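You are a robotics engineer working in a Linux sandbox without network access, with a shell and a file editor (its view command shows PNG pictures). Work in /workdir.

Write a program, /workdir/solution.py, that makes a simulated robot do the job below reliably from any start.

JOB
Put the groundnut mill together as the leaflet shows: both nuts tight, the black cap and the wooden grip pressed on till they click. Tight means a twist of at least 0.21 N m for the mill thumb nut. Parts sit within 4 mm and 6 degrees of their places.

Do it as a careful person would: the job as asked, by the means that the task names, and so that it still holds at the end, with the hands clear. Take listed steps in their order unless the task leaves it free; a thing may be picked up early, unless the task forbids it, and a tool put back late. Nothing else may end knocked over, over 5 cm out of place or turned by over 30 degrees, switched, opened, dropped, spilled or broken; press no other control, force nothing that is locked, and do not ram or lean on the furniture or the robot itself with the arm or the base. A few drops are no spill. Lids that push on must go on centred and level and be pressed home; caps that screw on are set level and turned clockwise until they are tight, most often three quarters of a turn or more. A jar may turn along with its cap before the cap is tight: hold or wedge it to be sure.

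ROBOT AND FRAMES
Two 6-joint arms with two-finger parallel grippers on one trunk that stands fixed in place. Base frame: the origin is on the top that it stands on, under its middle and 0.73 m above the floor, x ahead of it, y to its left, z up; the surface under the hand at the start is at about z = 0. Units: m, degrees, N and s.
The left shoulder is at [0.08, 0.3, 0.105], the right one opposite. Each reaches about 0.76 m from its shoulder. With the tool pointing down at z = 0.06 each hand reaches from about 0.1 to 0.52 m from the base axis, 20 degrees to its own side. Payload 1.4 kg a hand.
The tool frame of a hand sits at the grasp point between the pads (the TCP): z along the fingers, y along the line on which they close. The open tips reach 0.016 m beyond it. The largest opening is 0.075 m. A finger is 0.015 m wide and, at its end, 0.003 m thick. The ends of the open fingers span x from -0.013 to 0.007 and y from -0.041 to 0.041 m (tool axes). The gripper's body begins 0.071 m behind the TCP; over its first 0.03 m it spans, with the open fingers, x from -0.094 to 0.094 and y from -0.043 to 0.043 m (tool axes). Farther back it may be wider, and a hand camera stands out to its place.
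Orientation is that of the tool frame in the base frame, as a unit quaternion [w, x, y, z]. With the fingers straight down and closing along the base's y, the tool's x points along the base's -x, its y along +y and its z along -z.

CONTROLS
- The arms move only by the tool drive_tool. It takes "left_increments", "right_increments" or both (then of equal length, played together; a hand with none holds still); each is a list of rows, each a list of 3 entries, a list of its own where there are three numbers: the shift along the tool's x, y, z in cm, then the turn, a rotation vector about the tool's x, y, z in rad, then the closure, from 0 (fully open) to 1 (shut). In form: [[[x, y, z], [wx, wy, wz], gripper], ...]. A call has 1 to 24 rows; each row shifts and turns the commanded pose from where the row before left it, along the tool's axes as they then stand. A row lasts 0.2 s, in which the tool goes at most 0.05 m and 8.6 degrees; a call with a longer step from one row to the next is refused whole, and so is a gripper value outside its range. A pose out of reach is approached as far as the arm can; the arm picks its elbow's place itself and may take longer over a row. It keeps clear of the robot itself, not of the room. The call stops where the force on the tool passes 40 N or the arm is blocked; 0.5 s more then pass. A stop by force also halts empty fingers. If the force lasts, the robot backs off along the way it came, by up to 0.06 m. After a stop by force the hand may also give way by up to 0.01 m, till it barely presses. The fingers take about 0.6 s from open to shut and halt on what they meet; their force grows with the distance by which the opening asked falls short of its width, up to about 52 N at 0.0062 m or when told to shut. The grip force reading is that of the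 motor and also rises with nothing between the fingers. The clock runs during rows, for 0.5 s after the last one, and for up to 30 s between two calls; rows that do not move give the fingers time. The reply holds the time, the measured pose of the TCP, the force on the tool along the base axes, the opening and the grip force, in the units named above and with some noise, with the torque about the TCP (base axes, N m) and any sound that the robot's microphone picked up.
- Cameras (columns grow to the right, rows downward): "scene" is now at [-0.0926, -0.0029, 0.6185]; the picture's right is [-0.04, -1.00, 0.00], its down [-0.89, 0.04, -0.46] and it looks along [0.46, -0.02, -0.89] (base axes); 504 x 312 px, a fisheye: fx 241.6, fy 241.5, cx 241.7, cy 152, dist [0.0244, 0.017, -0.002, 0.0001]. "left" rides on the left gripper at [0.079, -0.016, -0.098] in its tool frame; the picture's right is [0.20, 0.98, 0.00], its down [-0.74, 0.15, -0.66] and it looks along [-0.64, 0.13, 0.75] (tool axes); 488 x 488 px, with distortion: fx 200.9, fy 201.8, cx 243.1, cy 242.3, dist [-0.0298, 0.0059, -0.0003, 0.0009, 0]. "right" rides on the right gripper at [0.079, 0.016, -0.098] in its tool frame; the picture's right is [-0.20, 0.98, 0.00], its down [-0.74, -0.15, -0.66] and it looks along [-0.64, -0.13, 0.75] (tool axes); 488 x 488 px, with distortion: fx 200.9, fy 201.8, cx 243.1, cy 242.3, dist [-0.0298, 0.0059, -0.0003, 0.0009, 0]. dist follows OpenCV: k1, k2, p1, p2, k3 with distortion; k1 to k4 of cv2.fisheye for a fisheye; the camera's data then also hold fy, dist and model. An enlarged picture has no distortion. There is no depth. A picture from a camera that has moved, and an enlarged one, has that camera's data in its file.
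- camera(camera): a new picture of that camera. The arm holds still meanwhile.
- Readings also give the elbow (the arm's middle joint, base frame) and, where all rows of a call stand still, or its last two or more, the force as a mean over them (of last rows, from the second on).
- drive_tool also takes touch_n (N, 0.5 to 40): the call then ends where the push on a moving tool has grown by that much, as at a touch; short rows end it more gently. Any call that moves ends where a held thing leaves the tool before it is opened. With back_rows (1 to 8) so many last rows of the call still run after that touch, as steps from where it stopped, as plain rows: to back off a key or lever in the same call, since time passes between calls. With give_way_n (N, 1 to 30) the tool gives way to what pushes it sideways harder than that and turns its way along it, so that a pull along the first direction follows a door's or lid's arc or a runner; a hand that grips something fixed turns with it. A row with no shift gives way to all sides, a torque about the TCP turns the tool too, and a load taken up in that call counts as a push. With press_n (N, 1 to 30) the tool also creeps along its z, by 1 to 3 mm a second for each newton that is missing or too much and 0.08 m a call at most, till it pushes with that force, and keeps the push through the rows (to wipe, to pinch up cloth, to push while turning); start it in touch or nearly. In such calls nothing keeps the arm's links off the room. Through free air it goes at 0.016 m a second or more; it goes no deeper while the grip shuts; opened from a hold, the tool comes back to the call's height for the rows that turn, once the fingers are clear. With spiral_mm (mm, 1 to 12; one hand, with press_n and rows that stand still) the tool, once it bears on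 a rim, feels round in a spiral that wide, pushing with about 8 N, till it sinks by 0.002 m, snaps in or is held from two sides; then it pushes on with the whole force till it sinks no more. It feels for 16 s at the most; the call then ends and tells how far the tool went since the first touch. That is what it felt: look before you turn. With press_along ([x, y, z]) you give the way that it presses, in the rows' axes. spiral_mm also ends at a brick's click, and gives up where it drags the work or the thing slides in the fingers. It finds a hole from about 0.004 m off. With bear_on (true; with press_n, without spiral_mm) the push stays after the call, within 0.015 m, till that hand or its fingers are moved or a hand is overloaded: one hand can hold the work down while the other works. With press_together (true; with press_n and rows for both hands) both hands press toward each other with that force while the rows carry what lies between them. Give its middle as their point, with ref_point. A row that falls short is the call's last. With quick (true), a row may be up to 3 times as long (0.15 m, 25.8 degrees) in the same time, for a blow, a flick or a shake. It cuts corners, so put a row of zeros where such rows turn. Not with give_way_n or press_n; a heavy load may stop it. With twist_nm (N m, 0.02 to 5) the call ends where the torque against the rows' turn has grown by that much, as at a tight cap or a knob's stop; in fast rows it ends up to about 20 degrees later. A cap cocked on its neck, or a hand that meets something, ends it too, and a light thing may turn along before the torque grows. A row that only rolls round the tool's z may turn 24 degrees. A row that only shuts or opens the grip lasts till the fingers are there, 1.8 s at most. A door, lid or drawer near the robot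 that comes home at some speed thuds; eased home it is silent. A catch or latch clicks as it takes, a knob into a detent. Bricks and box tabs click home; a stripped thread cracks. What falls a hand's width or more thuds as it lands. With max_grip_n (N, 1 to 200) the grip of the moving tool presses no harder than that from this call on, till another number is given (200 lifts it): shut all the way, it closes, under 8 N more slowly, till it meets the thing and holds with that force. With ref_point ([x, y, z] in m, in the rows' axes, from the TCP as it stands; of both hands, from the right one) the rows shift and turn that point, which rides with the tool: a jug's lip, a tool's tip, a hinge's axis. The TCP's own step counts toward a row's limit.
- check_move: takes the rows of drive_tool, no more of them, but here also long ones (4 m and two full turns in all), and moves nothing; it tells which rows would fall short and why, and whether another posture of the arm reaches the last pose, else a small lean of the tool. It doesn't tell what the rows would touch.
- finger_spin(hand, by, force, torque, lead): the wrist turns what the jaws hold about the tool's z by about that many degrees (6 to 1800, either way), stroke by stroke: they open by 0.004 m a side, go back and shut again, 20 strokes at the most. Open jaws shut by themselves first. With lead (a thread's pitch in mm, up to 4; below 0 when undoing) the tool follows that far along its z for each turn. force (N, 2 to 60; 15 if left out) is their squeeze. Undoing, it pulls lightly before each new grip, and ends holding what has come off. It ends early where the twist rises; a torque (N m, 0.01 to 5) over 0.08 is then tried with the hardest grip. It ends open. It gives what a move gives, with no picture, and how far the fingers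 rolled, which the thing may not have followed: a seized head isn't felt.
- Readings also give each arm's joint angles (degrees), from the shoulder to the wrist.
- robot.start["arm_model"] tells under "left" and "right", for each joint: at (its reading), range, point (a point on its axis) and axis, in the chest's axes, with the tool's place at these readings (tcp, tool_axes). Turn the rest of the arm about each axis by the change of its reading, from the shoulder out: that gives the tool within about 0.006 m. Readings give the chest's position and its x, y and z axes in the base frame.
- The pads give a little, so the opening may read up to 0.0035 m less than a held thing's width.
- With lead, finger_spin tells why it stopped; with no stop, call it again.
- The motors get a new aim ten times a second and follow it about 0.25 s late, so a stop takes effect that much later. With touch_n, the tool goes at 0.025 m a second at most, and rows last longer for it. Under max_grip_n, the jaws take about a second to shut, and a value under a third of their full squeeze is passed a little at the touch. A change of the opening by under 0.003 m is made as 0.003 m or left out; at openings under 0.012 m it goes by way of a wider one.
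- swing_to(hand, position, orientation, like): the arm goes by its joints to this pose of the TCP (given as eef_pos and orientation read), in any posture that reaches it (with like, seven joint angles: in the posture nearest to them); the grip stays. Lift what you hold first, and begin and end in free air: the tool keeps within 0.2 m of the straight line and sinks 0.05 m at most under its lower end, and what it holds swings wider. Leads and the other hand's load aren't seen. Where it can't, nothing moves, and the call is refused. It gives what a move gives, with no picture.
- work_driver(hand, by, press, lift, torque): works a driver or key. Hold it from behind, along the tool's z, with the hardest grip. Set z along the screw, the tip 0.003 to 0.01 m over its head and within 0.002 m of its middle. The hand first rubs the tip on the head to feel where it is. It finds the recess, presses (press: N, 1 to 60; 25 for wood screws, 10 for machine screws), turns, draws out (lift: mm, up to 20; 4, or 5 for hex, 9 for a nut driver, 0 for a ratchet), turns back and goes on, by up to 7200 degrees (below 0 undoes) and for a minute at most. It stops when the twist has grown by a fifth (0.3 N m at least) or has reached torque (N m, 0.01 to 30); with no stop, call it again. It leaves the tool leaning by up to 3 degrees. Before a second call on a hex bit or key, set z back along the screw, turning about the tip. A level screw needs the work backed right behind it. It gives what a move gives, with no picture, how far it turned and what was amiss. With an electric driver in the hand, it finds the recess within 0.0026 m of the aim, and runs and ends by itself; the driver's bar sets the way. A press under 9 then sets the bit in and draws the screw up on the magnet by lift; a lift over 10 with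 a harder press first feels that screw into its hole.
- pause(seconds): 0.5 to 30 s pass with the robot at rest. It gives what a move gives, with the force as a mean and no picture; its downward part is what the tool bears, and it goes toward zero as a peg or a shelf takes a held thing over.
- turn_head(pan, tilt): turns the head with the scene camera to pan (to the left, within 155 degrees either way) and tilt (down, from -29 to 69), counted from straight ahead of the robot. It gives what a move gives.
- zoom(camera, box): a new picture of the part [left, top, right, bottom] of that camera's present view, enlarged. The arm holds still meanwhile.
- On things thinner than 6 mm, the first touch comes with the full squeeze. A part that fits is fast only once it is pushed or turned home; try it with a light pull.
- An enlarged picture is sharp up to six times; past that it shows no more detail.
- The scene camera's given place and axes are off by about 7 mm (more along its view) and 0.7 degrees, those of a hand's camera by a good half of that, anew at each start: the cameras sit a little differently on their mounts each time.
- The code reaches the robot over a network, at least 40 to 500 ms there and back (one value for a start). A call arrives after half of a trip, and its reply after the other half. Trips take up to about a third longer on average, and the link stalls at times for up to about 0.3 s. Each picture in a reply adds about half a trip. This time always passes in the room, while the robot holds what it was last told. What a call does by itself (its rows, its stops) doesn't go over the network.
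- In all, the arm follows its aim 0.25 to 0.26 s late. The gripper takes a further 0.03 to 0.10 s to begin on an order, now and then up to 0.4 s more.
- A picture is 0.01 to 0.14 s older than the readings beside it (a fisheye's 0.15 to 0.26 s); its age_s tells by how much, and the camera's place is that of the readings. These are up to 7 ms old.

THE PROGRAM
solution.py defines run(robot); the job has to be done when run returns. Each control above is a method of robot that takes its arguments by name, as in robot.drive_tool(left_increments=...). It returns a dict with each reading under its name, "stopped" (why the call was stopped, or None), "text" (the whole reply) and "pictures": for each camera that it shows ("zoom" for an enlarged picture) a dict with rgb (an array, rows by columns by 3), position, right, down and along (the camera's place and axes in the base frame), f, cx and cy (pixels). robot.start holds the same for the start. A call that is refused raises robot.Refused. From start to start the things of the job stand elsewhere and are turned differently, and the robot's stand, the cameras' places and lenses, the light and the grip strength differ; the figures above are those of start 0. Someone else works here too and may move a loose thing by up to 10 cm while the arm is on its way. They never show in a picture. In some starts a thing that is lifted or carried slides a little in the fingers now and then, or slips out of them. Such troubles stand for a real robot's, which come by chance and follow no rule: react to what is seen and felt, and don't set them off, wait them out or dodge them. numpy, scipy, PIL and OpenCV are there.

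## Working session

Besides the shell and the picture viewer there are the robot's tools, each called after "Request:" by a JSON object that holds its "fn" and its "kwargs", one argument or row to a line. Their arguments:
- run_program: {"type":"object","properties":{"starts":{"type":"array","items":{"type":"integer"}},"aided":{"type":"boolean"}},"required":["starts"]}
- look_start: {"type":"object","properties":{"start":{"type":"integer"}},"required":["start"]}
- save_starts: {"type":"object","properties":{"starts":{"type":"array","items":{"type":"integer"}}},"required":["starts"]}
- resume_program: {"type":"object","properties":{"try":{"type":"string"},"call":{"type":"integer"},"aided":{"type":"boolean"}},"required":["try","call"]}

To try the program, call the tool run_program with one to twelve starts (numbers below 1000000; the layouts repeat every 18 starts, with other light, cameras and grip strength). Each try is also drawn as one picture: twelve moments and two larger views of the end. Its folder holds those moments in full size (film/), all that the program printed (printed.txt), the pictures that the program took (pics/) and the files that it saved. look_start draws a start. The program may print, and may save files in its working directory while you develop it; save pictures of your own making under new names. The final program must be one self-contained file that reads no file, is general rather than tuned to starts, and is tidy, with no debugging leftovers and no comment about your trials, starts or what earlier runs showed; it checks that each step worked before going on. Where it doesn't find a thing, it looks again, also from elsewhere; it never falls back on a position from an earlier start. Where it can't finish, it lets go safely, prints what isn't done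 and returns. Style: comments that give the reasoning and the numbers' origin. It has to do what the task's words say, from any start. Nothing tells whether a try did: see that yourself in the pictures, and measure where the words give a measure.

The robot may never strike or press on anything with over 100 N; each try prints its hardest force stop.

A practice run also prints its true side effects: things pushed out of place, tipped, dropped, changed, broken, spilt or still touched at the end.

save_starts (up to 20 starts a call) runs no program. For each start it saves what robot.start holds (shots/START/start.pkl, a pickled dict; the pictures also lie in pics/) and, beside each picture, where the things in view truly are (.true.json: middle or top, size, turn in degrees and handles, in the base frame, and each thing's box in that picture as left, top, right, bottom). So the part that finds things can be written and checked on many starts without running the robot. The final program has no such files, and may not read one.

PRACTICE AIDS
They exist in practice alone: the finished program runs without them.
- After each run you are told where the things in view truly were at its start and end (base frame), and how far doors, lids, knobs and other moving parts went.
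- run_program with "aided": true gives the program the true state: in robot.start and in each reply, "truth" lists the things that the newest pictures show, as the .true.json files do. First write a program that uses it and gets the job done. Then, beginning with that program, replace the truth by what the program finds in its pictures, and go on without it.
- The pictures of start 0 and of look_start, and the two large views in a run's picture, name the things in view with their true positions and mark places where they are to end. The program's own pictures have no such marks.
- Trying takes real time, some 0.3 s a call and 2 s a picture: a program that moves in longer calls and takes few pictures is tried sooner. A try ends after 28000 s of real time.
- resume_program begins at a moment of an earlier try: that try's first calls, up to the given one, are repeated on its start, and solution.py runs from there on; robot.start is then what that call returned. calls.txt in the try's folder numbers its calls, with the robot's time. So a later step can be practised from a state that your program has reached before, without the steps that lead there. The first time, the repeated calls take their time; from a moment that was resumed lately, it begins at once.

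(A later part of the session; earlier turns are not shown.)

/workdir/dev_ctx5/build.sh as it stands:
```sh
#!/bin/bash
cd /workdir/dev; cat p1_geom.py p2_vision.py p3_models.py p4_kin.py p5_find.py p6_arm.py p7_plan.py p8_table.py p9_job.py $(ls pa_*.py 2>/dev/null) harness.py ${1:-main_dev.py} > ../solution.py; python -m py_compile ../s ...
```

```bash
cd /workdir/dev; ls; wc -l p*_*.py; cat build.sh
```

```text
bak
build.sh
dbg.py
e1.py
e10.py
e11.py
e2.py
e3.py
e4.py
e5.py
e6.py
e7.py
e8.py
e9.py
ed.py
err.pkl
exp2.py
exp3.py
expA.py
expB.py
expC.py
explib.py
harness.py
kin0.py
layouts.pkl
layouts_old.pkl
lg
log005.pkl
log006.pkl
main_dev.py
main_drop.py
main_x.py
models0.py
mont.py
off.py
p1_geom.py
p2_vision.py
p3_models.py
p4_kin.py
p5_find.py
p6_arm.py
p7_plan.py
p8_table.py
p9_plan.py
pa_handle.py
pb_job.py
pf.py
pfit.py
pic
plan17.py
plan_top.py
probe1.pkl
pz_run.py
s1.py
s10.py
s11.py
s12.py
s2.py
s3.py
s4.py
s5.py
s6.py
s7.py
s8.py
s9.py
slips
stats.py
t1.py
t10.py
t11.py
t12.py
t13.py
t2.py
t20.py
t21.py
t22.py
t23.py
t24.py
t25.py
t3.py
t30.py
t31.py
t32.py
t33.py
t34.py
t35.py
t36.py
t4.py
t40.py
t41.py
t42.py
t43.py
t44.py
t5.py
t50.py
t51.py
t52.py
t53.py
t54.py
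t55.py
t56.py
t57.py
t58.py
t59.py
t6.py
t60.py
t61.py
t62.py
t63.py
t7.py
t70.py
t71.py
t72.py
t73.py
t74.py
t75.py
t76.py
t77.py
t78.py
t79.py
t8.py
t9.py
vw.py
   267 p1_geom.py
   185 p2_vision.py
    93 p3_models.py
    89 p4_kin.py
   136 p5_find.py
   207 p6_arm.py
   241 p7_plan.py
   446 p8_table.py
   199 p9_plan.py
   334 pa_handle.py
   404 pb_job.py
    23 plan_top.py
    19 pz_run.py
  2643 total
#!/bin/bash
cd /workdir/dev; cat p[1-9]_*.py p[a-b]_*.py harness.py ${1:-main_dev.py} > ../solution.py; python -m py_compile ../solution.py
```

```bash
cd /workdir/dev; cat p8_table.py
```

```text
# ----------------------------------------------------------------------------
# What is where, and the moves that every step shares.
# ----------------------------------------------------------------------------
class Seat:
    """A part's place in the stand's frame (mm). On its way down the part passes `gates`:
    heights at which it meets a peg, each with the points of the part that must be on
    target there. It is let go `drop` above its place."""

    def __init__(self, name, height, gates, x=0, yaw=0, drop=2):
        self.name, self.height, self.release = name, height * MM, (height + drop) * MM
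        self.gates = [(z * MM, np.array(mouths) * MM) for z, mouths in gates]
        self.top = self.gates[0][0] if name != "hopper" else TIP * MM  # above this it is clear of the mill
        self.place = upright((x * MM, 0, height * MM), yaw * DEG)


BOSS, STUD, TIP = 62, 178, 217  # the heights of the boss, the studs and the seated spindle
BORE = [(0, 0, 0)]
# In the leaflet's order. The stand's x points to the left; the leaflet has the crank to the right.
# The hand does not fit down between the posts, so burrs and worm slide the last of their way.
SEATS = [Seat("bowl", 30, [(BOSS, BORE)]),
         Seat("spindle", 30, [(BOSS, BORE)]),
         Seat("lower burr", 62, [(TIP, BORE)], drop=70),
         Seat("upper burr", 77, [(TIP, BORE)], drop=55),
         Seat("worm", 98, [(TIP, BORE)], drop=34),
         Seat("hopper", 94, [(STUD - 26, [(-POST, 0, 26), (POST, 0, 26)])]),
         Seat("bridge", 146, [(TIP, BORE), (STUD, [(-POST, 0, 0), (POST, 0, 0)])]),
         Seat("nut", 160, [(STUD, BORE)], x=POST, drop=8),
         Seat("nut", 160, [(STUD, BORE)], x=-POST, drop=8),
         Seat("collar", 160, [(TIP, BORE)]),
         Seat("crank", 190, [(TIP, BORE)], yaw=180),
         Seat("cap", 204.5, [(TIP, BORE)]),
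         Seat("grip", 204.5, [(231, BORE)], x=-PIN)]
SPINDLE, CRANK, CAP, GRIP = 1, 10, 11, 12
DROOPING = SEATS[CRANK].place @ pose((0, 0, 0.9 * MM), spins(1, 2.6 * DEG))  # the crank in its play, under the cap

PARK = np.array([0, 130, 75, 40, 0, 0]) * DEG  # folded up and back, out of the head's view
BENCH = np.array([0.04, -0.45]), np.array([0.68, 0.62])  # all of the table that the arms reach
STAND_SKIN = skin_of(STAND, 4 * MM)


def tucking(arm):
    """The way from the parking pose to one in which the arm has turned its shoulder to the
    back. That makes room for the other hand at its foot. It turns inwards, standing nearly straight."""
    back = -170 * np.sign(arm.linkage.base[1])
    return [PARK] + list(np.array([[0, 100, 28, -30, 0, 0], [back, 100, 28, -30, 0, 0], [back, 90, 22, -25, 0, 0]]) * DEG)


def is_tucked(arm):
    return abs(arm.q[0]) > 150 * DEG


def is_parked(arm):
    return is_tucked(arm) or np.abs(arm.q - PARK).max() < 4 * DEG


def at_foot(arm, part):
    return length((part.middle - arm.linkage.base)[:2]) < 0.15


class Part:
    def __init__(self, name, T):
        self.name, self.kind, self.T = name, KINDS[name], T
        self.reach = None  # how well a hand will get at it when its turn comes, once that is known
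        self.staged = 0  # how often it has been set down on the table
        self.fall = 0.0  # how far above its seat it left the fingers
        self.doubted = False  # whether a hand's camera has tried the other ways in which it might lie

    @property
    def middle(self):
        return carry(self.T, self.kind.middle)

    @property
    def toppled(self):
        return abs(self.T[2, 2] - rests_of(self.name)[0][2, 2]) > 0.2

    @property
    def is_low(self):
        """Whether it is a small part that has fallen over."""
        return self.toppled and self.T[2, 2] < 0.9 and self.name != "hopper"

    def is_like(self, other):
        """Whether both are of a kind and lie in the same way on the same spot."""
        return (self.kind is other.kind and length(self.middle - other.middle) < 0.012
                and angle_between(self.T[:3, 2], other.T[:3, 2]) < 20 * DEG)


class Hold:
    """A part in a hand. T is the part's pose in tool axes as last seen, `gripped` that
    which it had when the fingers closed or when it had last clearly slid."""

    def __init__(self, arm, part, grasp, T):
        self.arm, self.part, self.grasp, self.T, self.gripped = arm, part, grasp, T, T
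        self.threaded = False  # whether it is on its peg

    @property
    def pose(self):
        return self.arm.tool @ self.T

    @property
    def empty(self):
        """The pads give, so a held part reads about 1.5 mm narrower than it is."""
        return abs(self.arm.opening + 1.5 * MM - self.grasp.width) > 4.5 * MM

    def as_on_table(self):
        """The grasp that it will have once it rests on the table."""
        swung = length(turn_of(self.T @ self.grasp.tool)) > 15 * DEG
        return self.grasp.as_held(inverse(self.grasp.tool) if swung else self.T)

    def tool_for(self, goal):
        return goal @ inverse(self.T)

    def point(self, of_part=(0, 0, 0)):
        return carry(self.T, of_part)


@functools.cache
def rests_of(name):
    """The poses in which a part may rest on the table, the usual one first. They are tilts,
    and for the hopper, which rolls on its cone until an ear touches, spins too."""
    tilts = {"spindle": (0, 90), "upper burr": (0, 90, 180), "worm": (0, 90), "collar": (0, 90), "cap": (0, 90, 180),
             "nut": (0, 90, 45, 180), "grip": (86.7, 0)}.get(name, (0,))
    turns = [spins(1, tilt * DEG) for tilt in tilts]
    if name == "hopper":
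        turns += [spins(0, 49.2 * DEG) @ spins(2, spin * DEG) for spin in (0, -10, 10, -20, 20, -30, 30)]
    return [pose(-(KINDS[name].skin @ R[2]).min() * UP, R) for R in turns]


class Table:
    def __init__(self, robot):
        self.robot, self.sounds = robot, []
        self.arms = [Arm(robot, "left", self.sounds), Arm(robot, "right", self.sounds)]
        self.stand = self.head = self.left_edge = self.hold = None
        self.loose, self.fitted, self.clutter = [], [], np.zeros((0, 3))
        self.lost = []  # parts as they were thought to be when they turned out not to be there
        self.fixtures = None  # the clutter as it was at first
        self.daring = 0.0  # added to every merit while nothing can be planned with the usual margins
        self.blind = 0  # how many times running a hand's camera has not made out the stand

    def parts(self, but=()):
        """The parts at rest."""
        return [p for p in self.fitted + self.loose if p not in but and not (self.hold and p is self.hold.part)]

    def scene(self, *but):
        """Everything at rest with a known shape and place."""
        return [(STAND, self.stand)] + [(p.kind.solids, p.T) for p in self.parts(but)]

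    def load(self):
        """The held part as a scene."""
        return [(self.hold.part.kind.solids, self.hold.pose)] if self.hold else []

    def named(self, name):
        return [p for p in self.loose if p.name == name]

    def other(self, arm):
        return self.arms[arm is self.arms[0]]

    def space(self, arm, but=(), more=()):
        """What is in an arm's way, less some parts (the first being the one it is to take) and with some more."""
        other = self.other(arm)
        rest = tucking(other)[-1] if is_tucked(other) or but and at_foot(other, but[0]) else PARK
        # The wall is 85 mm beyond the table's edge. A rail stands out 60 mm from it, 0.3 m up.
        rail = [(x, self.left_edge + 0.018, z) for x in np.arange(-0.4, 0.7, 0.01) for z in (0.28, 0.3, 0.32)]
        return Space(np.vstack([carry(self.stand, STAND_SKIN), self.clutter, rail]
                               + [carry(p.T, p.kind.skin) for p in self.parts(but) + list(more)]),
                     self.left_edge + 0.08, robot_rods(other.linkage, rest), self.daring)

    # ---- looking with the head

    def head_zoom(self, box):
        reply = self.robot.zoom(camera="scene", box=box)
        self.arms[0].listen(reply)
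        return reply["pictures"]["zoom"]

    def second_eye(self, arm):
        """The head's view of the mill and the held part, set right by the stand. It tells
        what a hand's camera shows worst: how far things are along its line of sight."""
        points = [carry(self.stand, hull_of(STAND[2:])), carry(self.stand, [[0, 0, 0.26]])]
        view = View(self.head_zoom(self.head.box_around(np.vstack(points))), self.head.eye)
        T, support = locate(view, STAND, self.stand, self.scene()[1:] + self.load() + [arm.hand()],
                            (1.5 * MM, 0.1 * DEG), 6 * MM)
        if support > 0.35:
            view.eye = self.stand @ inverse(T) @ view.eye
        return view

    def head_view(self):
        """The head's view of the whole table."""
        pixels = self.head.project(grid(*BENCH, 0.1))
        low = np.maximum(pixels.min(0), 0)
        high = np.minimum(pixels.max(0) + 10, [self.head.width, self.head.height])
        side = 134  # enlarged nearly four times, a pixel is under a millimetre
        lefts, tops = (np.linspace(a, b - side, int(np.ceil((b - a - 8) / (side - 8)))).astype(int).tolist()
                       for a, b in zip(low, high))
        return View(stitched([self.head_zoom([x, y, x + side, y + side]) for x in lefts for y in tops]), self.head.eye)

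    def find_stand(self, view):
        """Finds the stand, and corrects the head camera so that it stands level on z = 0."""
        if self.stand is None:
            starts = [(T, 0.015) for _, T in search(view, Colours(view), KINDS["plate"], np.eye(4), *BENCH, [])[:3]]
        else:  # where it was, and else as far round about as someone may have moved it
            starts = [(shifted(self.stand, by), 0.04) for by in sorted(grid([-0.07] * 2, [0.07] * 2, 0.07), key=length)]
        solids = STAND + [Placed(p.kind.solids, inverse(self.stand) @ p.T) for p in self.fitted]
        fits = [(None, 0.0)]
        for rough, reach in starts:
            slid = sorted((slide_to_edges(view, solids, turned_about(rough, UP * a * DEG, rough[:3, 3]), [], reach)
                           for a in range(-12, 13, 2)), key=lambda start: -start[1])
            fits += [fit([view], solids, T, [], (reach, [0.7 * DEG, 0.7 * DEG, 10 * DEG]), rough)[:2] for T, _ in slid[:3]]
            T, support = max(fits, key=lambda f: f[1])
            if support > 0.42:
                break
        if len(fits) == 1 or support < 0.35:
            raise Trouble("the stand does not show")
        level = upright([*T[:2, 3], 0], np.pi / 2 + wrap(yaw_of(T) - np.pi / 2, np.pi))
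        if self.stand is None:
            view.eye = self.head.eye = upright(level[:3, 3], yaw_of(T)) @ inverse(T) @ view.eye
        elif np.abs(carry(level, hull_of(STAND)) - carry(self.stand, hull_of(STAND))).max() < 8 * MM:
            return
        for part in self.fitted:
            part.T = level @ inverse(self.stand) @ part.T
        self.stand = level
        for arm in self.arms:
            arm.at_mill = None

    def survey(self):
        """Parks the arms and finds the parts still to be fitted, and all else that is in the way."""
        for arm in self.arms:
            self.park(arm)
        view = self.head_view()
        self.find_stand(view)
        colours = Colours(view)
        self.forget(*[p for p in self.parts(self.fitted) if self.has_gone(view, colours, p)])
        self.identify(view, colours, *BENCH)
        self.map_clutter(view, colours)
        if self.fixtures is None:
            self.fixtures = cKDTree(self.clutter)

    def forget(self, *parts):
        self.loose, self.lost = [p for p in self.loose if p not in parts], self.lost + list(parts)

    def has_gone(self, view, colours, part):
        """Whether bare table shows where the part was. The slim spindle goes with its holder."""
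        if part.name == "spindle" and part.T[2, 2] > 0.9:
            return all(self.has_gone(view, colours, holder) for holder in self.named("holder"))
        pixels = view.project(carry(part.T, part.kind.core))
        return view.pick(colours.table & ~colours.blank, pixels, False).mean() > 0.3

    def missing(self, name):
        wanted = 1 if name == "holder" else sum(seat.name == name for seat in SEATS[len(self.fitted):])
        return wanted - len(self.named(name))

    def identify(self, view, colours, low, high, hidden=()):
        """Looks for the missing parts between two corners on the table. Large and brightly
        coloured things come first: they then explain their share of the picture."""
        for name in ("holder", "bowl", "hopper", "crank", "bridge", "nut", "grip", "upper burr",
                     "lower burr", "collar", "worm", "cap", "spindle"):
            count, found = self.missing(name), []
            # Nothing lies toppled before the work begins. The standing spindle goes with its holder.
            for rest in rests_of(name)[name == "spindle":1 if self.fixtures is None else None] * (count > 0):
                found += [(score, Part(name, T)) for score, T in
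                          search(view, colours, KINDS[name], rest, low, high, self.scene() + list(hidden), count)]
            for holder in self.named("holder") * (name == "spindle" and count > 0):
                part = Part(name, shifted(holder.T, 6 * MM * UP))
                support = fit([view], part.kind.solids, part.T, self.scene() + list(hidden), (2 * MM, 1 * DEG))[1]
                found.append((1.2 if self.fixtures is None else 0.6 + 1.5 * support, part))
            for score, part in sorted(((score - self.doubt(part), part) for score, part in found), key=lambda f: -f[0]):
                if score > 0.9 and self.missing(name) > 0 and all(length(p.middle - part.middle) > 0.015 for p in self.loose):
                    self.loose.append(part)

    def doubt(self, part):
        """What speaks against a find: that it was looked for there in vain, or that it
        is toppled, above all where something else has stood from the first."""
        doubt = 0.25 * sum(part.is_like(other) for other in self.lost)
        if part.toppled:
            doubt += 0.1 if self.fixtures.query(part.middle)[0] > 0.008 else 0.6
        return doubt

    def map_clutter(self, view, colours):
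        """Whatever is neither table nor a known thing is taken to be as big as it could
        be: a column on each spot, as high as the picture stays covered above it."""
        links = [([Lathe([(0, -70), (70, -35), (70, 35), (0, 70)])], pose(centre)) for arm in self.arms
                 for centre in np.vstack([arm_balls(arm.linkage, arm.q)[:5], arm.linkage.base])]
        plates = [([box(-55, 55, -125, 125, 0, 20)], pose(arm.linkage.base * [1, 1, 0])) for arm in self.arms]
        known = silhouette(view, self.scene() + links + plates, 5) | colours.blank
        spots = grid(BENCH[0] - [0, 0.1], BENCH[1] + 0.08, 0.008)
        on_table = view.pick(colours.table & ~colours.blank, view.project(spots), False)
        # The table ends at the first wide gap in its green; the rail beyond it mirrors some, too.
        rows, counts = np.unique(spots[on_table & (spots[:, 0] > 0.2) & (spots[:, 1] > 0), 1], return_counts=True)
        rows = rows[counts > 4]
        self.left_edge = float(rows[np.argmax(np.r_[np.diff(rows), 1] > 0.04)])
        strange = cv2.morphologyEx((~colours.table & ~known).astype(np.uint8), cv2.MORPH_OPEN, np.ones((3, 3))) > 0
        spots = spots[spots[:, 1] < self.left_edge - 0.012]
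        # Well behind the stand there are only the leaflets, which lean back by 25 degrees or so.
        lean = np.where(spots[:, 0] > self.stand[0, 3] + 0.16, np.tan(18 * DEG), 0)
        columns = spots[:, None] + np.arange(0, 0.28, 0.008)[:, None] * (UP + lean[:, None, None] * [1, 0, 0])
        pixels = view.project(columns)
        covered = view.pick(strange, pixels, False)
        standing = np.cumprod(covered | ~view.inside(pixels) | view.pick(known, pixels, True), 1) > 0
        standing &= np.cumsum(covered[:, ::-1] | ~view.inside(pixels)[:, ::-1], 1)[:, ::-1] > 0
        self.clutter = columns[standing & covered[:, :1]]

    # ---- moving

    def load_points(self, arm):
        return self.hold.point(skin_of(self.hold.part.kind.solids, 0.012)) if self.hold and self.hold.arm is arm else None

    def travel(self, arm, goal, gap=None):
        """Takes the arm through free air to a tool pose or to joint angles. Empty
        fingers get the given `gap`: if it is narrower before, and else afterwards."""
        goal = arm.joints(goal) if np.ndim(goal) == 2 else goal
        if arm.linkage.slack(goal) < 0:
            raise Trouble(f"a pose is out of the {arm.side} arm's reach")
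        if is_tucked(arm):
            self.sweep(arm, tucking(arm)[::-1])
        load, nodes = self.load_points(arm), [arm.q, goal]
        gap = arm.gap if gap is None or load is not None else gap
        if self.stand is not None:
            nodes = self.space(arm).route(arm, goal, min(arm.opening, gap or WIDEST), load)
        self.sweep(arm, nodes, min(gap, arm.gap))
        arm.set_gap(gap)

    def sweep(self, arm, nodes, gap=None):
        """Takes the joints from node to node, easing in and out of each leg."""
        path = []
        for a, b in zip(nodes, nodes[1:]):
            step = inverse(arm.tools(a)) @ arm.tools(b)
            count = int(max(length(step[:3, 3]) / 0.028, np.abs(b - a).max() / (5 * DEG))) + 3
            path += [a + (b - a) * (1 - np.cos(np.pi * (n + 1) / count)) / 2 for n in range(count)]
        stopped = arm.follow(path, gap)
        if stopped:
            raise Trouble(f"the {arm.side} arm was stopped on its way: {stopped}")
        arm.aim = arm.q + np.clip(arm.aim - arm.q, -arm.SAG, arm.SAG)

    def park(self, arm, tucked=False):
        if not is_parked(arm):
            self.travel(arm, PARK)
        if tucked and not is_tucked(arm):
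            self.sweep(arm, tucking(arm))

    def vantage(self, arm, room):
        """Goes to a place, `room` clear of things, from which the hand's camera sees the whole mill."""
        heading = np.arctan2(*(self.stand[:2, 3] - arm.linkage.base[:2])[::-1])
        back = np.array([np.cos(heading), np.sin(heading), 0])
        views = np.array([pose(self.stand[:3, 3] - d * back + z * UP, hand_axes(heading, t * DEG))
                          for d in (0.07, 0.11, 0.15, 0.2, 0.25) for z, t in ((0.26, 32), (0.22, 25), (0.17, 18))])
        q = arm.joints(views)
        gap = max(arm.gap, 0.04)  # it looks between the fingers, too
        free = np.minimum(self.space(arm).clearance(arm, np.nan_to_num(q), gap, self.load_points(arm)), room)
        self.travel(arm, views[np.argmax(np.where(arm.linkage.slack(q) > 4 * DEG, free, -1))], gap)

    def bring_out(self, arm, part=None):
        """Only one arm is out at a time. Its first move is to get its bearings."""
        self.park(self.other(arm), part and at_foot(self.other(arm), part))
        if arm.at_mill is None:
            self.vantage(arm, 0.04)
            self.get_bearings(arm)
        arm.is_at(*arm.at_mill)

    def centre_frame(self):
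        """The head camera's given place is some 10 mm off, and so is all that it has seen. What both
        arms find when they get their bearings is that error; it matters close to the robot itself."""
        for arm in self.arms:
            with contextlib.suppress(Trouble):
                self.bring_out(arm)
        sighted = [arm for arm in self.arms if arm.at_mill]
        by = pose(-sum(arm.drift / len(sighted) for arm in sighted) * np.array([1, 1, 0]))
        self.stand, self.head.eye, self.clutter = by @ self.stand, by @ self.head.eye, carry(by, self.clutter)
        self.fixtures, self.left_edge = cKDTree(self.clutter), self.left_edge + by[1, 3]
        for part in self.loose:
            part.T = by @ part.T
        for arm in sighted:
            arm.sightings = [(q, by @ T, errors) for q, T, errors in arm.sightings]
            arm.at_mill = by @ arm.at_mill[0], arm.at_mill[1]
            arm.is_at(*arm.at_mill)

    def get_bearings(self, arm, also=()):
        """Corrects the arm's readings by how its camera sees the stand and the parts that sit firmly on it.
        A true fit has a support of 0.5 to 0.7, a false one about 0.3. Returns the picture, which shows `also` too."""
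        level = arm.tool[2, 2] > -0.6  # the camera of a level hand looks up, and sees only the top of the mill
        firm = [p for p in self.parts(self.loose)
                if p.name in ("bowl", "hopper", "bridge") + ("nut", "collar", "crank", "cap") * bool(level)]
        mill = STAND + [Placed(p.kind.solids, inverse(self.stand) @ p.T) for p in firm]
        rest = [(p.kind.solids, p.T) for p in self.parts(firm)]
        guess, found = (arm.tool, arm.q), []
        for roll in (None, 0, -5, 5)[arm.at_mill is None:]:
            arm.is_at(*guess)
            view = arm.look(np.vstack([carry(self.stand, hull_of(mill) * (1.1 if roll is None else 1.5))]
                                      + [carry(T, hull_of(solids)) for solids, T in self.load() + list(also)]))
            for attempt in range(5):
                others, before = rest + [arm.hand()] + self.load(), arm.tool
                if roll is not None and not attempt:
                    start = turned_about(self.stand, view.eye[:3, 2] * roll * DEG, self.stand[:3, 3] + 0.08 * UP)
                    T, support = locate(view, mill, start, others, (0.025, 5 * DEG), 0.036, wide=True)
                else:
                    T, support = locate(view, mill, self.stand, others, (6 * MM, 1.5 * DEG), 0.012,
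                                        carry(inverse(self.stand), before[:3, 3]))
                arm.is_at(self.stand @ inverse(T) @ before)
                view.eye = arm.tool @ arm.mount
                if length((arm.tool - before)[:3, 3]) < 3 * MM:
                    break
            support *= min(len(visible_edges(view, mill, self.stand, others)[0]) / 100, 1)  # few edges fit anywhere
            found.append((support, arm.tool, view))
            if support > 0.52:
                break
        support, tool, view = max(found, key=lambda f: f[0])
        self.blind = self.blind + 1 if support < 0.42 else 0
        if self.blind:
            arm.is_at(*guess)
            arm.at_mill = None
            raise Trouble(f"the {arm.side} hand's camera does not make out the stand")
        arm.is_at(tool)
        arm.learn(2 * MM, 0.5 * DEG)
        arm.at_mill = arm.tool, arm.q
        return view

    def look_around(self, name):
        """Searches for a part with the hands' cameras: first where the head cannot see,
        and near where it was last. Each look takes in a patch beyond the fingertips."""
        spots = grid(BENCH[0], (BENCH[1][0], self.left_edge), 0.025) + 0.01 * UP
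        spots = spots[cKDTree(carry(self.stand, STAND_SKIN)).query(spots)[0] > 0.012]

        def in_sight(eye, points):
            return first_hit(self.scene(), eye, unit(points - eye)) > np.linalg.norm(points - eye, axis=1)
        last = [p.middle for p in self.lost if p.name == name][-1:] or [self.stand[:3, 3]]
        odds = np.exp(-np.linalg.norm((spots - last[0])[:, :2], axis=1) / 0.12)
        odds[in_sight(self.head.eye[:3, 3], spots)] *= 0.2
        looks = []
        for arm in self.arms:
            tools = spread_out(arm, (0.17, 0.24, 0.31, 0.38, 0.45), ((0.08, 0), (0.13, 5), (0.19, 15)), (-50, 0, 50))
            # Each search draws other places to look from.
            tools = tools[(arm.linkage.slack(arm.joints(tools)) > 5 * DEG) & (np.random.random(len(tools)) < 0.6)]
            for tool in tools[self.space(arm).clearance(arm, arm.joints(tools), WIDEST) > 0.02]:
                eye = carry(tool, arm.mount[:3, 3])
                seen = np.flatnonzero((unit(spots - eye) @ tool[:3, :3] @ unit([-0.6, 0, 0.8]) > np.cos(24 * DEG))
                                      & (np.linalg.norm(spots - eye, axis=1) < 0.42))
                looks.append((arm, tool, seen[in_sight(eye, spots[seen])]))
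        for _ in range(12):
            arm, tool, seen = max(looks, key=lambda look: odds[look[2]].sum())
            odds[seen] *= 0.15
            self.bring_out(arm)
            self.travel(arm, tool, WIDEST)
            view = arm.look(around(spots[seen], 0.02))
            self.identify(view, Colours(view), spots[seen].min(0) - 0.02, spots[seen].max(0) + 0.02, [arm.hand()])
            if self.named(name):
                return
        raise Trouble(f"the {name} does not show")
```

```bash
cd /workdir/dev; cat pb_job.py pz_run.py
```

```text
# ----------------------------------------------------------------------------
# The job: the leaflet's steps, with the nuts, the crank, the cap and the grip.
# ----------------------------------------------------------------------------
PITCH = 1.25 * MM  # of the M8 studs
SWIVEL = 7 * DEG  # a row's turn
ON_PIN = pose((PIN * MM, 0, 15.3 * MM))  # where the grip rests on the crank until it is pressed


class Assembler(Fitter):
    def begin(self):
        """Folds the arms away, sets the hands' cameras right and surveys the table."""
        for arm in self.arms:
            self.travel(arm, pose([0.33, arm.tool[1, 3], 0.3], hand_axes(0, 50 * DEG)))
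            self.park(arm)
            arm.find_mount()
        self.robot.turn_head(pan=8, tilt=54)
        self.head = View(self.robot.camera(camera="scene")["pictures"]["scene"])
        self.survey()
        self.centre_frame()

    def persist(self, action, *details, tries=6):
        """Tries an action until it works."""
        for attempt in range(tries):
            try:
                if attempt:
                    self.recover()
                return action(*details)
            except Exception as trouble:  # a refused call or a fit gone astray is met in the same way
                print("Mishap:", trouble)
                if attempt == tries - 1:
                    raise

    def recover(self):
        """Gets the hands free after a mishap. A part that has slipped out
        on its peg has slid down it; any other will have to be looked for."""
        if self.hold and self.hold.empty and self.hold.threaded:
            self.let_go(self.move)
        elif self.hold and self.hold.empty:
            self.hold.part.T = self.hold.pose
            self.forget(self.hold.part)
            self.hold = None
        self.back_off()
        if self.blind > 1:  # the stand may have been moved
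            self.blind = 0
            self.survey()

    def withdraw(self):
        """Leaves the hands empty and clear of the mill."""
        self.recover()
        if self.hold:
            self.set_aside(self.move.source)
        for arm in self.arms:
            self.park(arm)

    def do_step(self, step):
        seat, self.daring = SEATS[step], 0.0
        self.persist(self.fetch_early)
        self.persist(self.put_on, step, tries=14)
        if seat.name == "spindle" and any(self.missing(later.name) for later in SEATS[step + 1:]):
            self.persist(self.survey)  # in its holder it may have hidden something
        if seat.name == "nut":
            self.persist(self.tighten, self.fitted[step], seat, tries=3)
        if seat.name == "collar":
            self.persist(self.see_hexagon, tries=3)
        if step >= CAP:
            self.persist(self.secure, step, tries=5)

    def fetch_early(self):
        if self.hold:
            self.resume_move()
        for part, self.move in iter(self.early_move, None):
            self.failures = 0
            self.take(part, self.move)
            self.resume_move()

    def put_on(self, step):
        self.bring(step)
        self.check_seated(step)

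    def bring(self, step):
        """Brings a part to its seat, by way of the table if no one grasp serves at both ends."""
        name = SEATS[step].name
        while len(self.fitted) == step:
            if self.hold:
                self.resume_move()
                continue
            if name == "grip":
                self.turn_crank(4 * DEG)
            if not self.named(name):
                self.survey()
            if not self.named(name):
                self.look_around(name)
            part = self.named(name)[0]
            self.move, self.failures = self.choose_move(part, step), 0
            self.take(part, self.move)

    def resume_move(self):
        """Ends the move of the held part, planned anew from how it now sits in the fingers. If it cannot
        get to its seat so, or that keeps failing, it is set down to be taken anew; the spindle would topple."""
        hold, move, self.failures = self.hold, self.move, self.failures + 1
        if not move.seat:
            return self.set_aside(*[move.target, move.source][self.failures > 2:])
        (merit,), (move.target,), (move.twist,) = self.seat_merits(
            self.space(hold.arm), hold.arm, move.seat, [hold.grasp.as_held(hold.T)])
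        if hold.part.name != "spindle" and (merit < -0.1 or self.failures > 2):
            return self.set_aside(move.source)
        try:
            self.start_on(move)
            self.send_home(move)
        except Trouble:
            self.mishaps.append((hold.arm, hold.tool_for(move.at(move.seat.top + 12 * MM, move.twist))))
            raise

    def send_home(self, move):
        seat = move.seat
        if seat.name == "crank":
            self.engage(move)
        elif not self.lower(move.at(seat.release)):
            raise Trouble(f"the {seat.name} binds on its way down")
        if seat.name == "cap":
            self.press()
        self.let_go(move)

    def check_seated(self, step):
        part, seat = self.fitted[step], SEATS[step]
        arm = self.arm_out()
        if step == GRIP:  # it may have turned the crank
            self.vantage(arm, 0.02)
            self.see_handle(arm)
        rise = self.rise_of(arm, part, part.fall + 0.006)
        if rise is None:
            self.forget(self.fitted.pop())
            raise Trouble(f"the {seat.name} is not on the mill")
        if rise > (11 if seat.name == "nut" else 4) * MM:  # a nut rests 7.5 mm up, where its thread begins
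            self.reseat(step, rise)
            raise Trouble(f"the {seat.name} had stuck {rise / MM:.0f} mm above its place")

    def arm_out(self):
        """The arm that is out; one is brought out if both are parked."""
        arm = min(self.arms, key=is_parked)
        if is_parked(arm) or arm.at_mill is None:
            self.bring_out(arm)
        return arm

    def reseat(self, step, rise=0.0):
        """Takes hold of a part that is on its peg but not home, and sends it home."""
        part, seat = self.fitted[step], SEATS[step]
        home, part.T = part.T, shifted(part.T, rise * UP)
        move = self.best_pick(part, 0)
        move.seat = seat
        try:
            if move.merit < ENOUGH:
                raise Trouble(f"no hand gets at the {seat.name} on the mill")
            self.take_hold(part, move)
            self.hold.threaded = True
            self.observe()
            self.send_home(move)
        finally:
            if self.hold:
                self.let_go(move)
            part.T = home

    # ---- the nuts

    def widest_swivel(self, nut):
        """The arm and the tool poses, a row apart and clockwise, with which the nut
        can be turned farthest in one stroke. No arm can point straight down this high
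        up, so the tilted hand swivels round the stud, where finger_spin would roll it."""
        best = None, []
        for arm in self.arms:
            space = self.space(arm, [nut])
            ahead = np.arctan2(*(nut.T[:2, 3] - arm.linkage.base[:2])[::-1])
            spun = np.array([upright(nut.T[:3, 3], ahead + a) for a in np.arange(17, -18, -1) * SWIVEL])
            for tilt in (30, 24, 18, 12):
                tools = spun @ Grasp((0, 0, 13), 0, tilt, 29.2, depth=7).tool
                able = space.merit(arm, lifted(tools, [0, 8 * MM, 35 * MM]), 0.044).min(1) > 0.15
                runs = np.split(np.arange(len(tools)), np.flatnonzero(np.diff(able)) + 1)
                run = max((run for run in runs if able[run[0]]), key=len, default=[])[:19]
                if len(run) > len(best[1]):
                    best = arm, tools[run]
        if len(best[1]) < 8:
            raise Trouble("no arm has room to turn the nut")
        return best

    def tighten(self, nut, seat):
        """Screws a nut down, stroke by stroke, and then twists it tight."""
        arm, tools = self.widest_swivel(nut)
        self.bring_out(arm)
        rise, at, gap = self.rise_of(arm, nut, 8 * MM) or 0.0, len(tools) // 2, 0.044
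        self.travel(arm, shifted(tools[at], (rise + 0.03) * UP), gap)
        for above in (0.012, 0.0):
            self.get_bearings(arm)
            arm.settle(shifted(tools[at], (rise + above) * UP))
        self.get_bearings(arm)
        sag, firm, turned = arm.sag, 0, 0.0
        while firm < 3:
            if turned > 2 * np.pi * 10:  # six turns take it down
                raise Trouble("the nut does not get tight")
            path = lifted(tools, [rise])[:, 0]
            arm.through(path[at::-1], gap=gap, sag=sag)
            arm.settle(path[0], within=1.5 * MM)
            sag = arm.sag
            if firm:
                # The arm overruns a stop and then pulls the nut back, so the last twists are slow.
                path = [turned_about(path[0], -a * UP, nut.T[:3, 3]) for a in np.arange(0, 45, 2) * DEG]
            stopped = arm.through(path[1:], gap=0, twist_nm=0.45 if firm else 0.25)
            angle = -turn_of(arm.tool @ inverse(tools[0]))[2]
            at, turned = int(np.clip(round(angle / SWIVEL), 0, len(tools) - 1)), turned + max(angle, SWIVEL)
            rise = max(rise - PITCH * angle / (2 * np.pi), 0)
            # It is tight when two slow twists running are stopped, the second almost at once.
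            firm = 0 if not stopped else firm + 1 if firm < 2 or angle < 12 * DEG else firm
        arm.set_gap(gap)
        arm.withdraw(0.04 * UP)
        if (self.rise_of(arm, nut, 8 * MM) or 0.0) > 3 * MM:
            raise Trouble("the nut is hard to turn before it is down")

    # ---- the crank

    def see_hexagon(self):
        """Measures how the spindle's hexagon is turned."""
        arm, spindle = self.arm_out(), self.fitted[SPINDLE]
        view = arm.look(around(carry(spindle.T, [[0, 0, 0.175]]), 0.016))
        others = self.scene(spindle) + [arm.hand()]
        fits = [fit([view], spindle.kind.solids[1:], upright(spindle.T[:3, 3], yaw), others,
                    (1.5 * MM, np.array([0.2, 0.2, 4]) * DEG), reach=1.5 * MM) for yaw in np.arange(0, 60, 5) * DEG]
        spindle.T = upright(spindle.T[:3, 3], yaw_of(max(fits, key=lambda f: f[1])[0]))

    def engage(self, move):
        """Lowers the crank over the hexagon, feeling for it to either side if it does not go at once."""
        hold, arm = self.hold, move.arm
        for twist in np.array([0, 8, -8, 16, -16, 24, -24]) * DEG:
            if twist:
                arm.line(hold.tool_for(move.at(TIP * MM - 7 * MM, twist)))
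                self.observe()
            if self.lower(move.at(move.seat.release, twist), tries=1):
                move.target = upright(move.target[:3, 3], yaw_of(hold.pose))
                return
            arm.nudge(hold.point(), 6 * MM * UP)
        raise Trouble("the crank does not go over the hexagon")

    @property
    def astray(self):
        """How far the crank is turned from its place. Where its pin is tells that best."""
        pin = carry(inverse(self.stand) @ self.fitted[CRANK].T, [PIN * MM, 0, 0.035])
        return np.arctan2(-pin[1], -pin[0])

    def see_handle(self, arm):
        """Measures how the crank, with its grip if that is on, is turned and droops. Returns its pose."""
        crank, grips = self.fitted[CRANK], self.fitted[GRIP:]
        handle = crank.kind.solids + [Placed(grip.kind.solids, ON_PIN) for grip in grips]
        self.get_bearings(arm)
        for turns in ((0, -6, 6), range(-180, 180, 8)):
            starts = [crank.T] + [self.stand @ upright((0, 0, 0), self.astray + a * DEG) @ DROOPING for a in turns]
            view = arm.look(around(np.vstack([carry(T, hull_of(handle[2:])) for T in starts]), 0.012))
            T, support = max((locate(view, handle, start, self.scene(crank, *grips) + [arm.hand()],
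                                     (2 * MM, np.array([1, 1, 3]) * DEG), 6 * MM, np.zeros(3))
                              for start in starts), key=lambda f: f[1])
            if support > 0.38:
                crank.T = T
                for grip in grips:
                    grip.T = T @ ON_PIN
                return T
        raise Trouble("the crank does not show")

    def best_fork(self, height, width):
        """The arm and the tool poses that lead the crank's end farthest towards its place, with the
        fingers at `height` on either side of it. They need not turn with it within 50 degrees."""
        crank, best = self.fitted[CRANK], (0, None, None)
        # It trails the fingers by its play, so they go that much farther.
        yaws = yaw_of(crank.T) - np.linspace(0, self.astray + np.sign(self.astray) * 1.2 / PIN,
                                             int(abs(self.astray) / (4 * DEG)) + 2)
        ends = [carry(turned_about(crank.T, (yaw - yaws[0]) * UP, crank.T[:3, 3]), [PIN * MM, 0, height * MM]) for yaw in yaws]
        for arm in self.arms:
            space = self.space(arm, [crank] + self.fitted[GRIP:])
            for heading, tilt in np.ndindex(24, 5):
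                fork = Grasp((0, 0, 0), 15 * heading, 22 + 8 * tilt, width, floor=-12)
                tools, square = np.array([shifted(fork.tool, end) for end in ends]), np.abs(np.cos(yaws - 15 * heading * DEG))
                merits = np.where(square > 0.64, space.merit(arm, lifted(tools, [0, 0.03]), fork.gap).min(1), 0)
                count = np.argmin(np.r_[merits, 0] > ENOUGH)
                if count > 1:
                    worth = count + 0.4 * merits[:count].min() + 0.4 * square[count - 1] + 0.1 * (not is_parked(arm)) - fork.cost
                    best = max(best, (worth, arm, tools[:count]), key=lambda b: b[0])
        if best[1] is None:
            raise Trouble("no hand gets at the crank's end")
        return best[1:]

    def turn_crank(self, within):
        """Turns the crank to its place. Its pin, or the grip's bulge, rides loosely between
        the fingers: squeezed, it would make the crank a lever that prises off the cap."""
        height, width = (57, 28.4) if self.fitted[GRIP:] else (32, 8)
        for stroke in range(6):
            arm = self.arm_out()
            self.vantage(arm, 0.02)
            self.see_handle(arm)
            if abs(self.astray) < within:
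                return
            arm, tools = self.best_fork(height, width)
            self.bring_out(arm)
            self.travel(arm, shifted(tools[0], 0.035 * UP), (width + 22) * MM)
            for above in (0.018, 0.0):
                self.get_bearings(arm)
                arm.settle(shifted(tools[0], above * UP))
            self.get_bearings(arm)
            arm.settle(tools[0])
            arm.through(tools[1:], gap=(width + 2.5) * MM, touch_n=20)
            hub = self.fitted[CRANK].T[:3, 3]
            turned = swing(*((T[:3, 3] - hub) * [1, 1, 0] for T in (tools[0], arm.tool)))
            for part in [self.fitted[CRANK]] + self.fitted[GRIP:]:
                part.T = turned_about(part.T, turned, hub)
            for _ in range(4):  # the last of the way it goes by eye
                arm_of_crank = self.see_handle(arm)[:3, 0] * PIN * MM
                if not 0.35 * within < abs(self.astray) < 8 * DEG:
                    break
                arm.nudge((0, 0, 0), self.astray * np.cross(arm_of_crank, UP), 2)
            arm.set_gap((width + 22) * MM)
            arm.withdraw(0.035 * UP)
        raise Trouble("the crank does not stay in its place")

    # ---- the cap and the grip

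    @property
    def cap_is_home(self):
        """It snaps as it goes on, and pops if it comes off."""
        return [sound for sound in self.sounds if sound in ("snap", "pop")][-1:] == ["snap"]

    def secure(self, step):
        """Sees to it that the cap has clicked, and in the last step that the grip has too."""
        if step == GRIP and "grip" not in self.sounds:
            self.squeeze()
        for attempt in range(3):
            if step == GRIP:
                self.turn_crank(2 * DEG)  # 3 mm at the grip
            if self.cap_is_home:
                return
            self.reseat(CAP)
        raise Trouble("the cap does not click")

    def press(self):
        """Presses the held cap down until it snaps home, and takes the force off again.
        The arm stops itself at 40 N; a steeper rise carries it a little past that."""
        arm, point, relaxed = self.hold.arm, self.hold.point(), self.hold.arm.aim
        for pace in (1, 2, 3):
            for _ in range(15 // pace):
                if arm.nudge(point, -2 * MM * pace * UP, 2, force=3.5 * pace) or self.cap_is_home:
                    break
            arm.send(np.linspace(arm.aim, relaxed, 5))
            if self.cap_is_home:
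                return
            self.observe()

    def best_clamp(self):
        """The arm, and the tool's pose on the crank, with one open finger under the crank's end and the
        other over the grip. Coming along the crank is best: a chance touch then does not turn it."""
        crank = self.fitted[CRANK]
        clamps = [Grasp((PIN, 0, 35.6), 180 + h, 90, 71, depth=10, slant=s, cost=abs(h) / 100)
                  for h in range(-80, 81, 10) for s in (-90, 90)]
        tools = np.array([[crank.T @ c.tool @ pose((0, 0, -back)) for back in (0.008, 0.03, 0.06)] for c in clamps])
        merits = np.array([self.space(arm, [crank, self.fitted[GRIP]]).merit(arm, tools, WIDEST).min(1)
                           for arm in self.arms])
        if merits.max() < ENOUGH:
            raise Trouble("no hand gets round the crank and its grip")
        merits = np.where(merits >= ENOUGH, np.minimum(merits, 0.4) - [c.cost for c in clamps], -np.inf)
        arm, clamp = np.unravel_index(np.argmax(merits), merits.shape)
        return self.arms[arm], clamps[clamp].tool

    def squeeze(self):
        """Presses the grip home between the jaws. Pushing down on it instead would make
        the crank a lever that prises off the cap. The two just fit into the open jaws."""
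        self.turn_crank(10 * DEG)
        arm, clamp = self.best_clamp()
        tips = np.array([3, 0, 16]) * MM
        self.bring_out(arm)
        self.travel(arm, self.fitted[CRANK].T @ clamp @ pose((0, 0, -0.06)), WIDEST)
        for back in (0.04, 0.028):
            arm.settle(self.see_handle(arm) @ clamp @ pose((0, 0, -back)), tips)
        for attempt in range(12):
            miss, forward = carry(self.see_handle(arm) @ clamp, tips) - carry(arm.tool, tips), arm.tool[:3, 2]
            ahead = miss @ forward
            if length(miss) < 2.5 * MM:
                break
            # With under 2 mm to spare above and below, the jaws go on only while they are at the right height.
            going = min(ahead, 10 * MM) if abs(miss @ arm.tool[:3, 1]) < 1.2 * MM or ahead < 12 * MM else 0
            arm.nudge(tips, miss + (going - ahead) * forward, 2)
        else:
            raise Trouble("the jaws do not get round the crank and its grip")
        arm.nudge(tips, 2 * MM * UP)  # the crank has play upwards, but none downwards
        heard = len(self.sounds)
        for attempt in range(3):
            if "snap" not in self.sounds[heard:]:
                arm.set_gap(WIDEST)
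                arm.set_gap(0)
        # The first snap was the cap's. The last is the grip's, even if it came as that was put on.
        for later in [i for i, sound in enumerate(self.sounds) if sound == "snap"][1:][-1:]:
            self.sounds[later] = "grip"
        # While it is held, the crank is set straight along the bridge.
        end = [PIN * MM, 0, 0]
        arm.nudge(tips, (carry(self.stand @ DROOPING, end) - carry(self.see_handle(arm), end)) * [1, 1, 0], 2)
        arm.set_gap(WIDEST)
        arm.nudge(tips, -1.5 * MM * UP)
        arm.nudge(tips, -0.045 * arm.tool[:3, 2], 6)
        if "grip" not in self.sounds:
            raise Trouble("the grip does not click")


def run(robot):
    job, done = Assembler(robot), 0
    try:
        job.persist(job.begin, tries=3)
        for step in range(len(SEATS)):
            job.do_step(step)
            done += 1
    except Exception as trouble:
        print(f"Giving up: {trouble}. Not done:", ", ".join(seat.name for seat in SEATS[done:]))
    else:
        print("The mill is together.")
    try:
        job.persist(job.withdraw, tries=3)
    except Exception:
        print("The hands could not be taken clear.")
        if job.hold:
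            job.hold.arm.set_gap(job.hold.grasp.gap)
```

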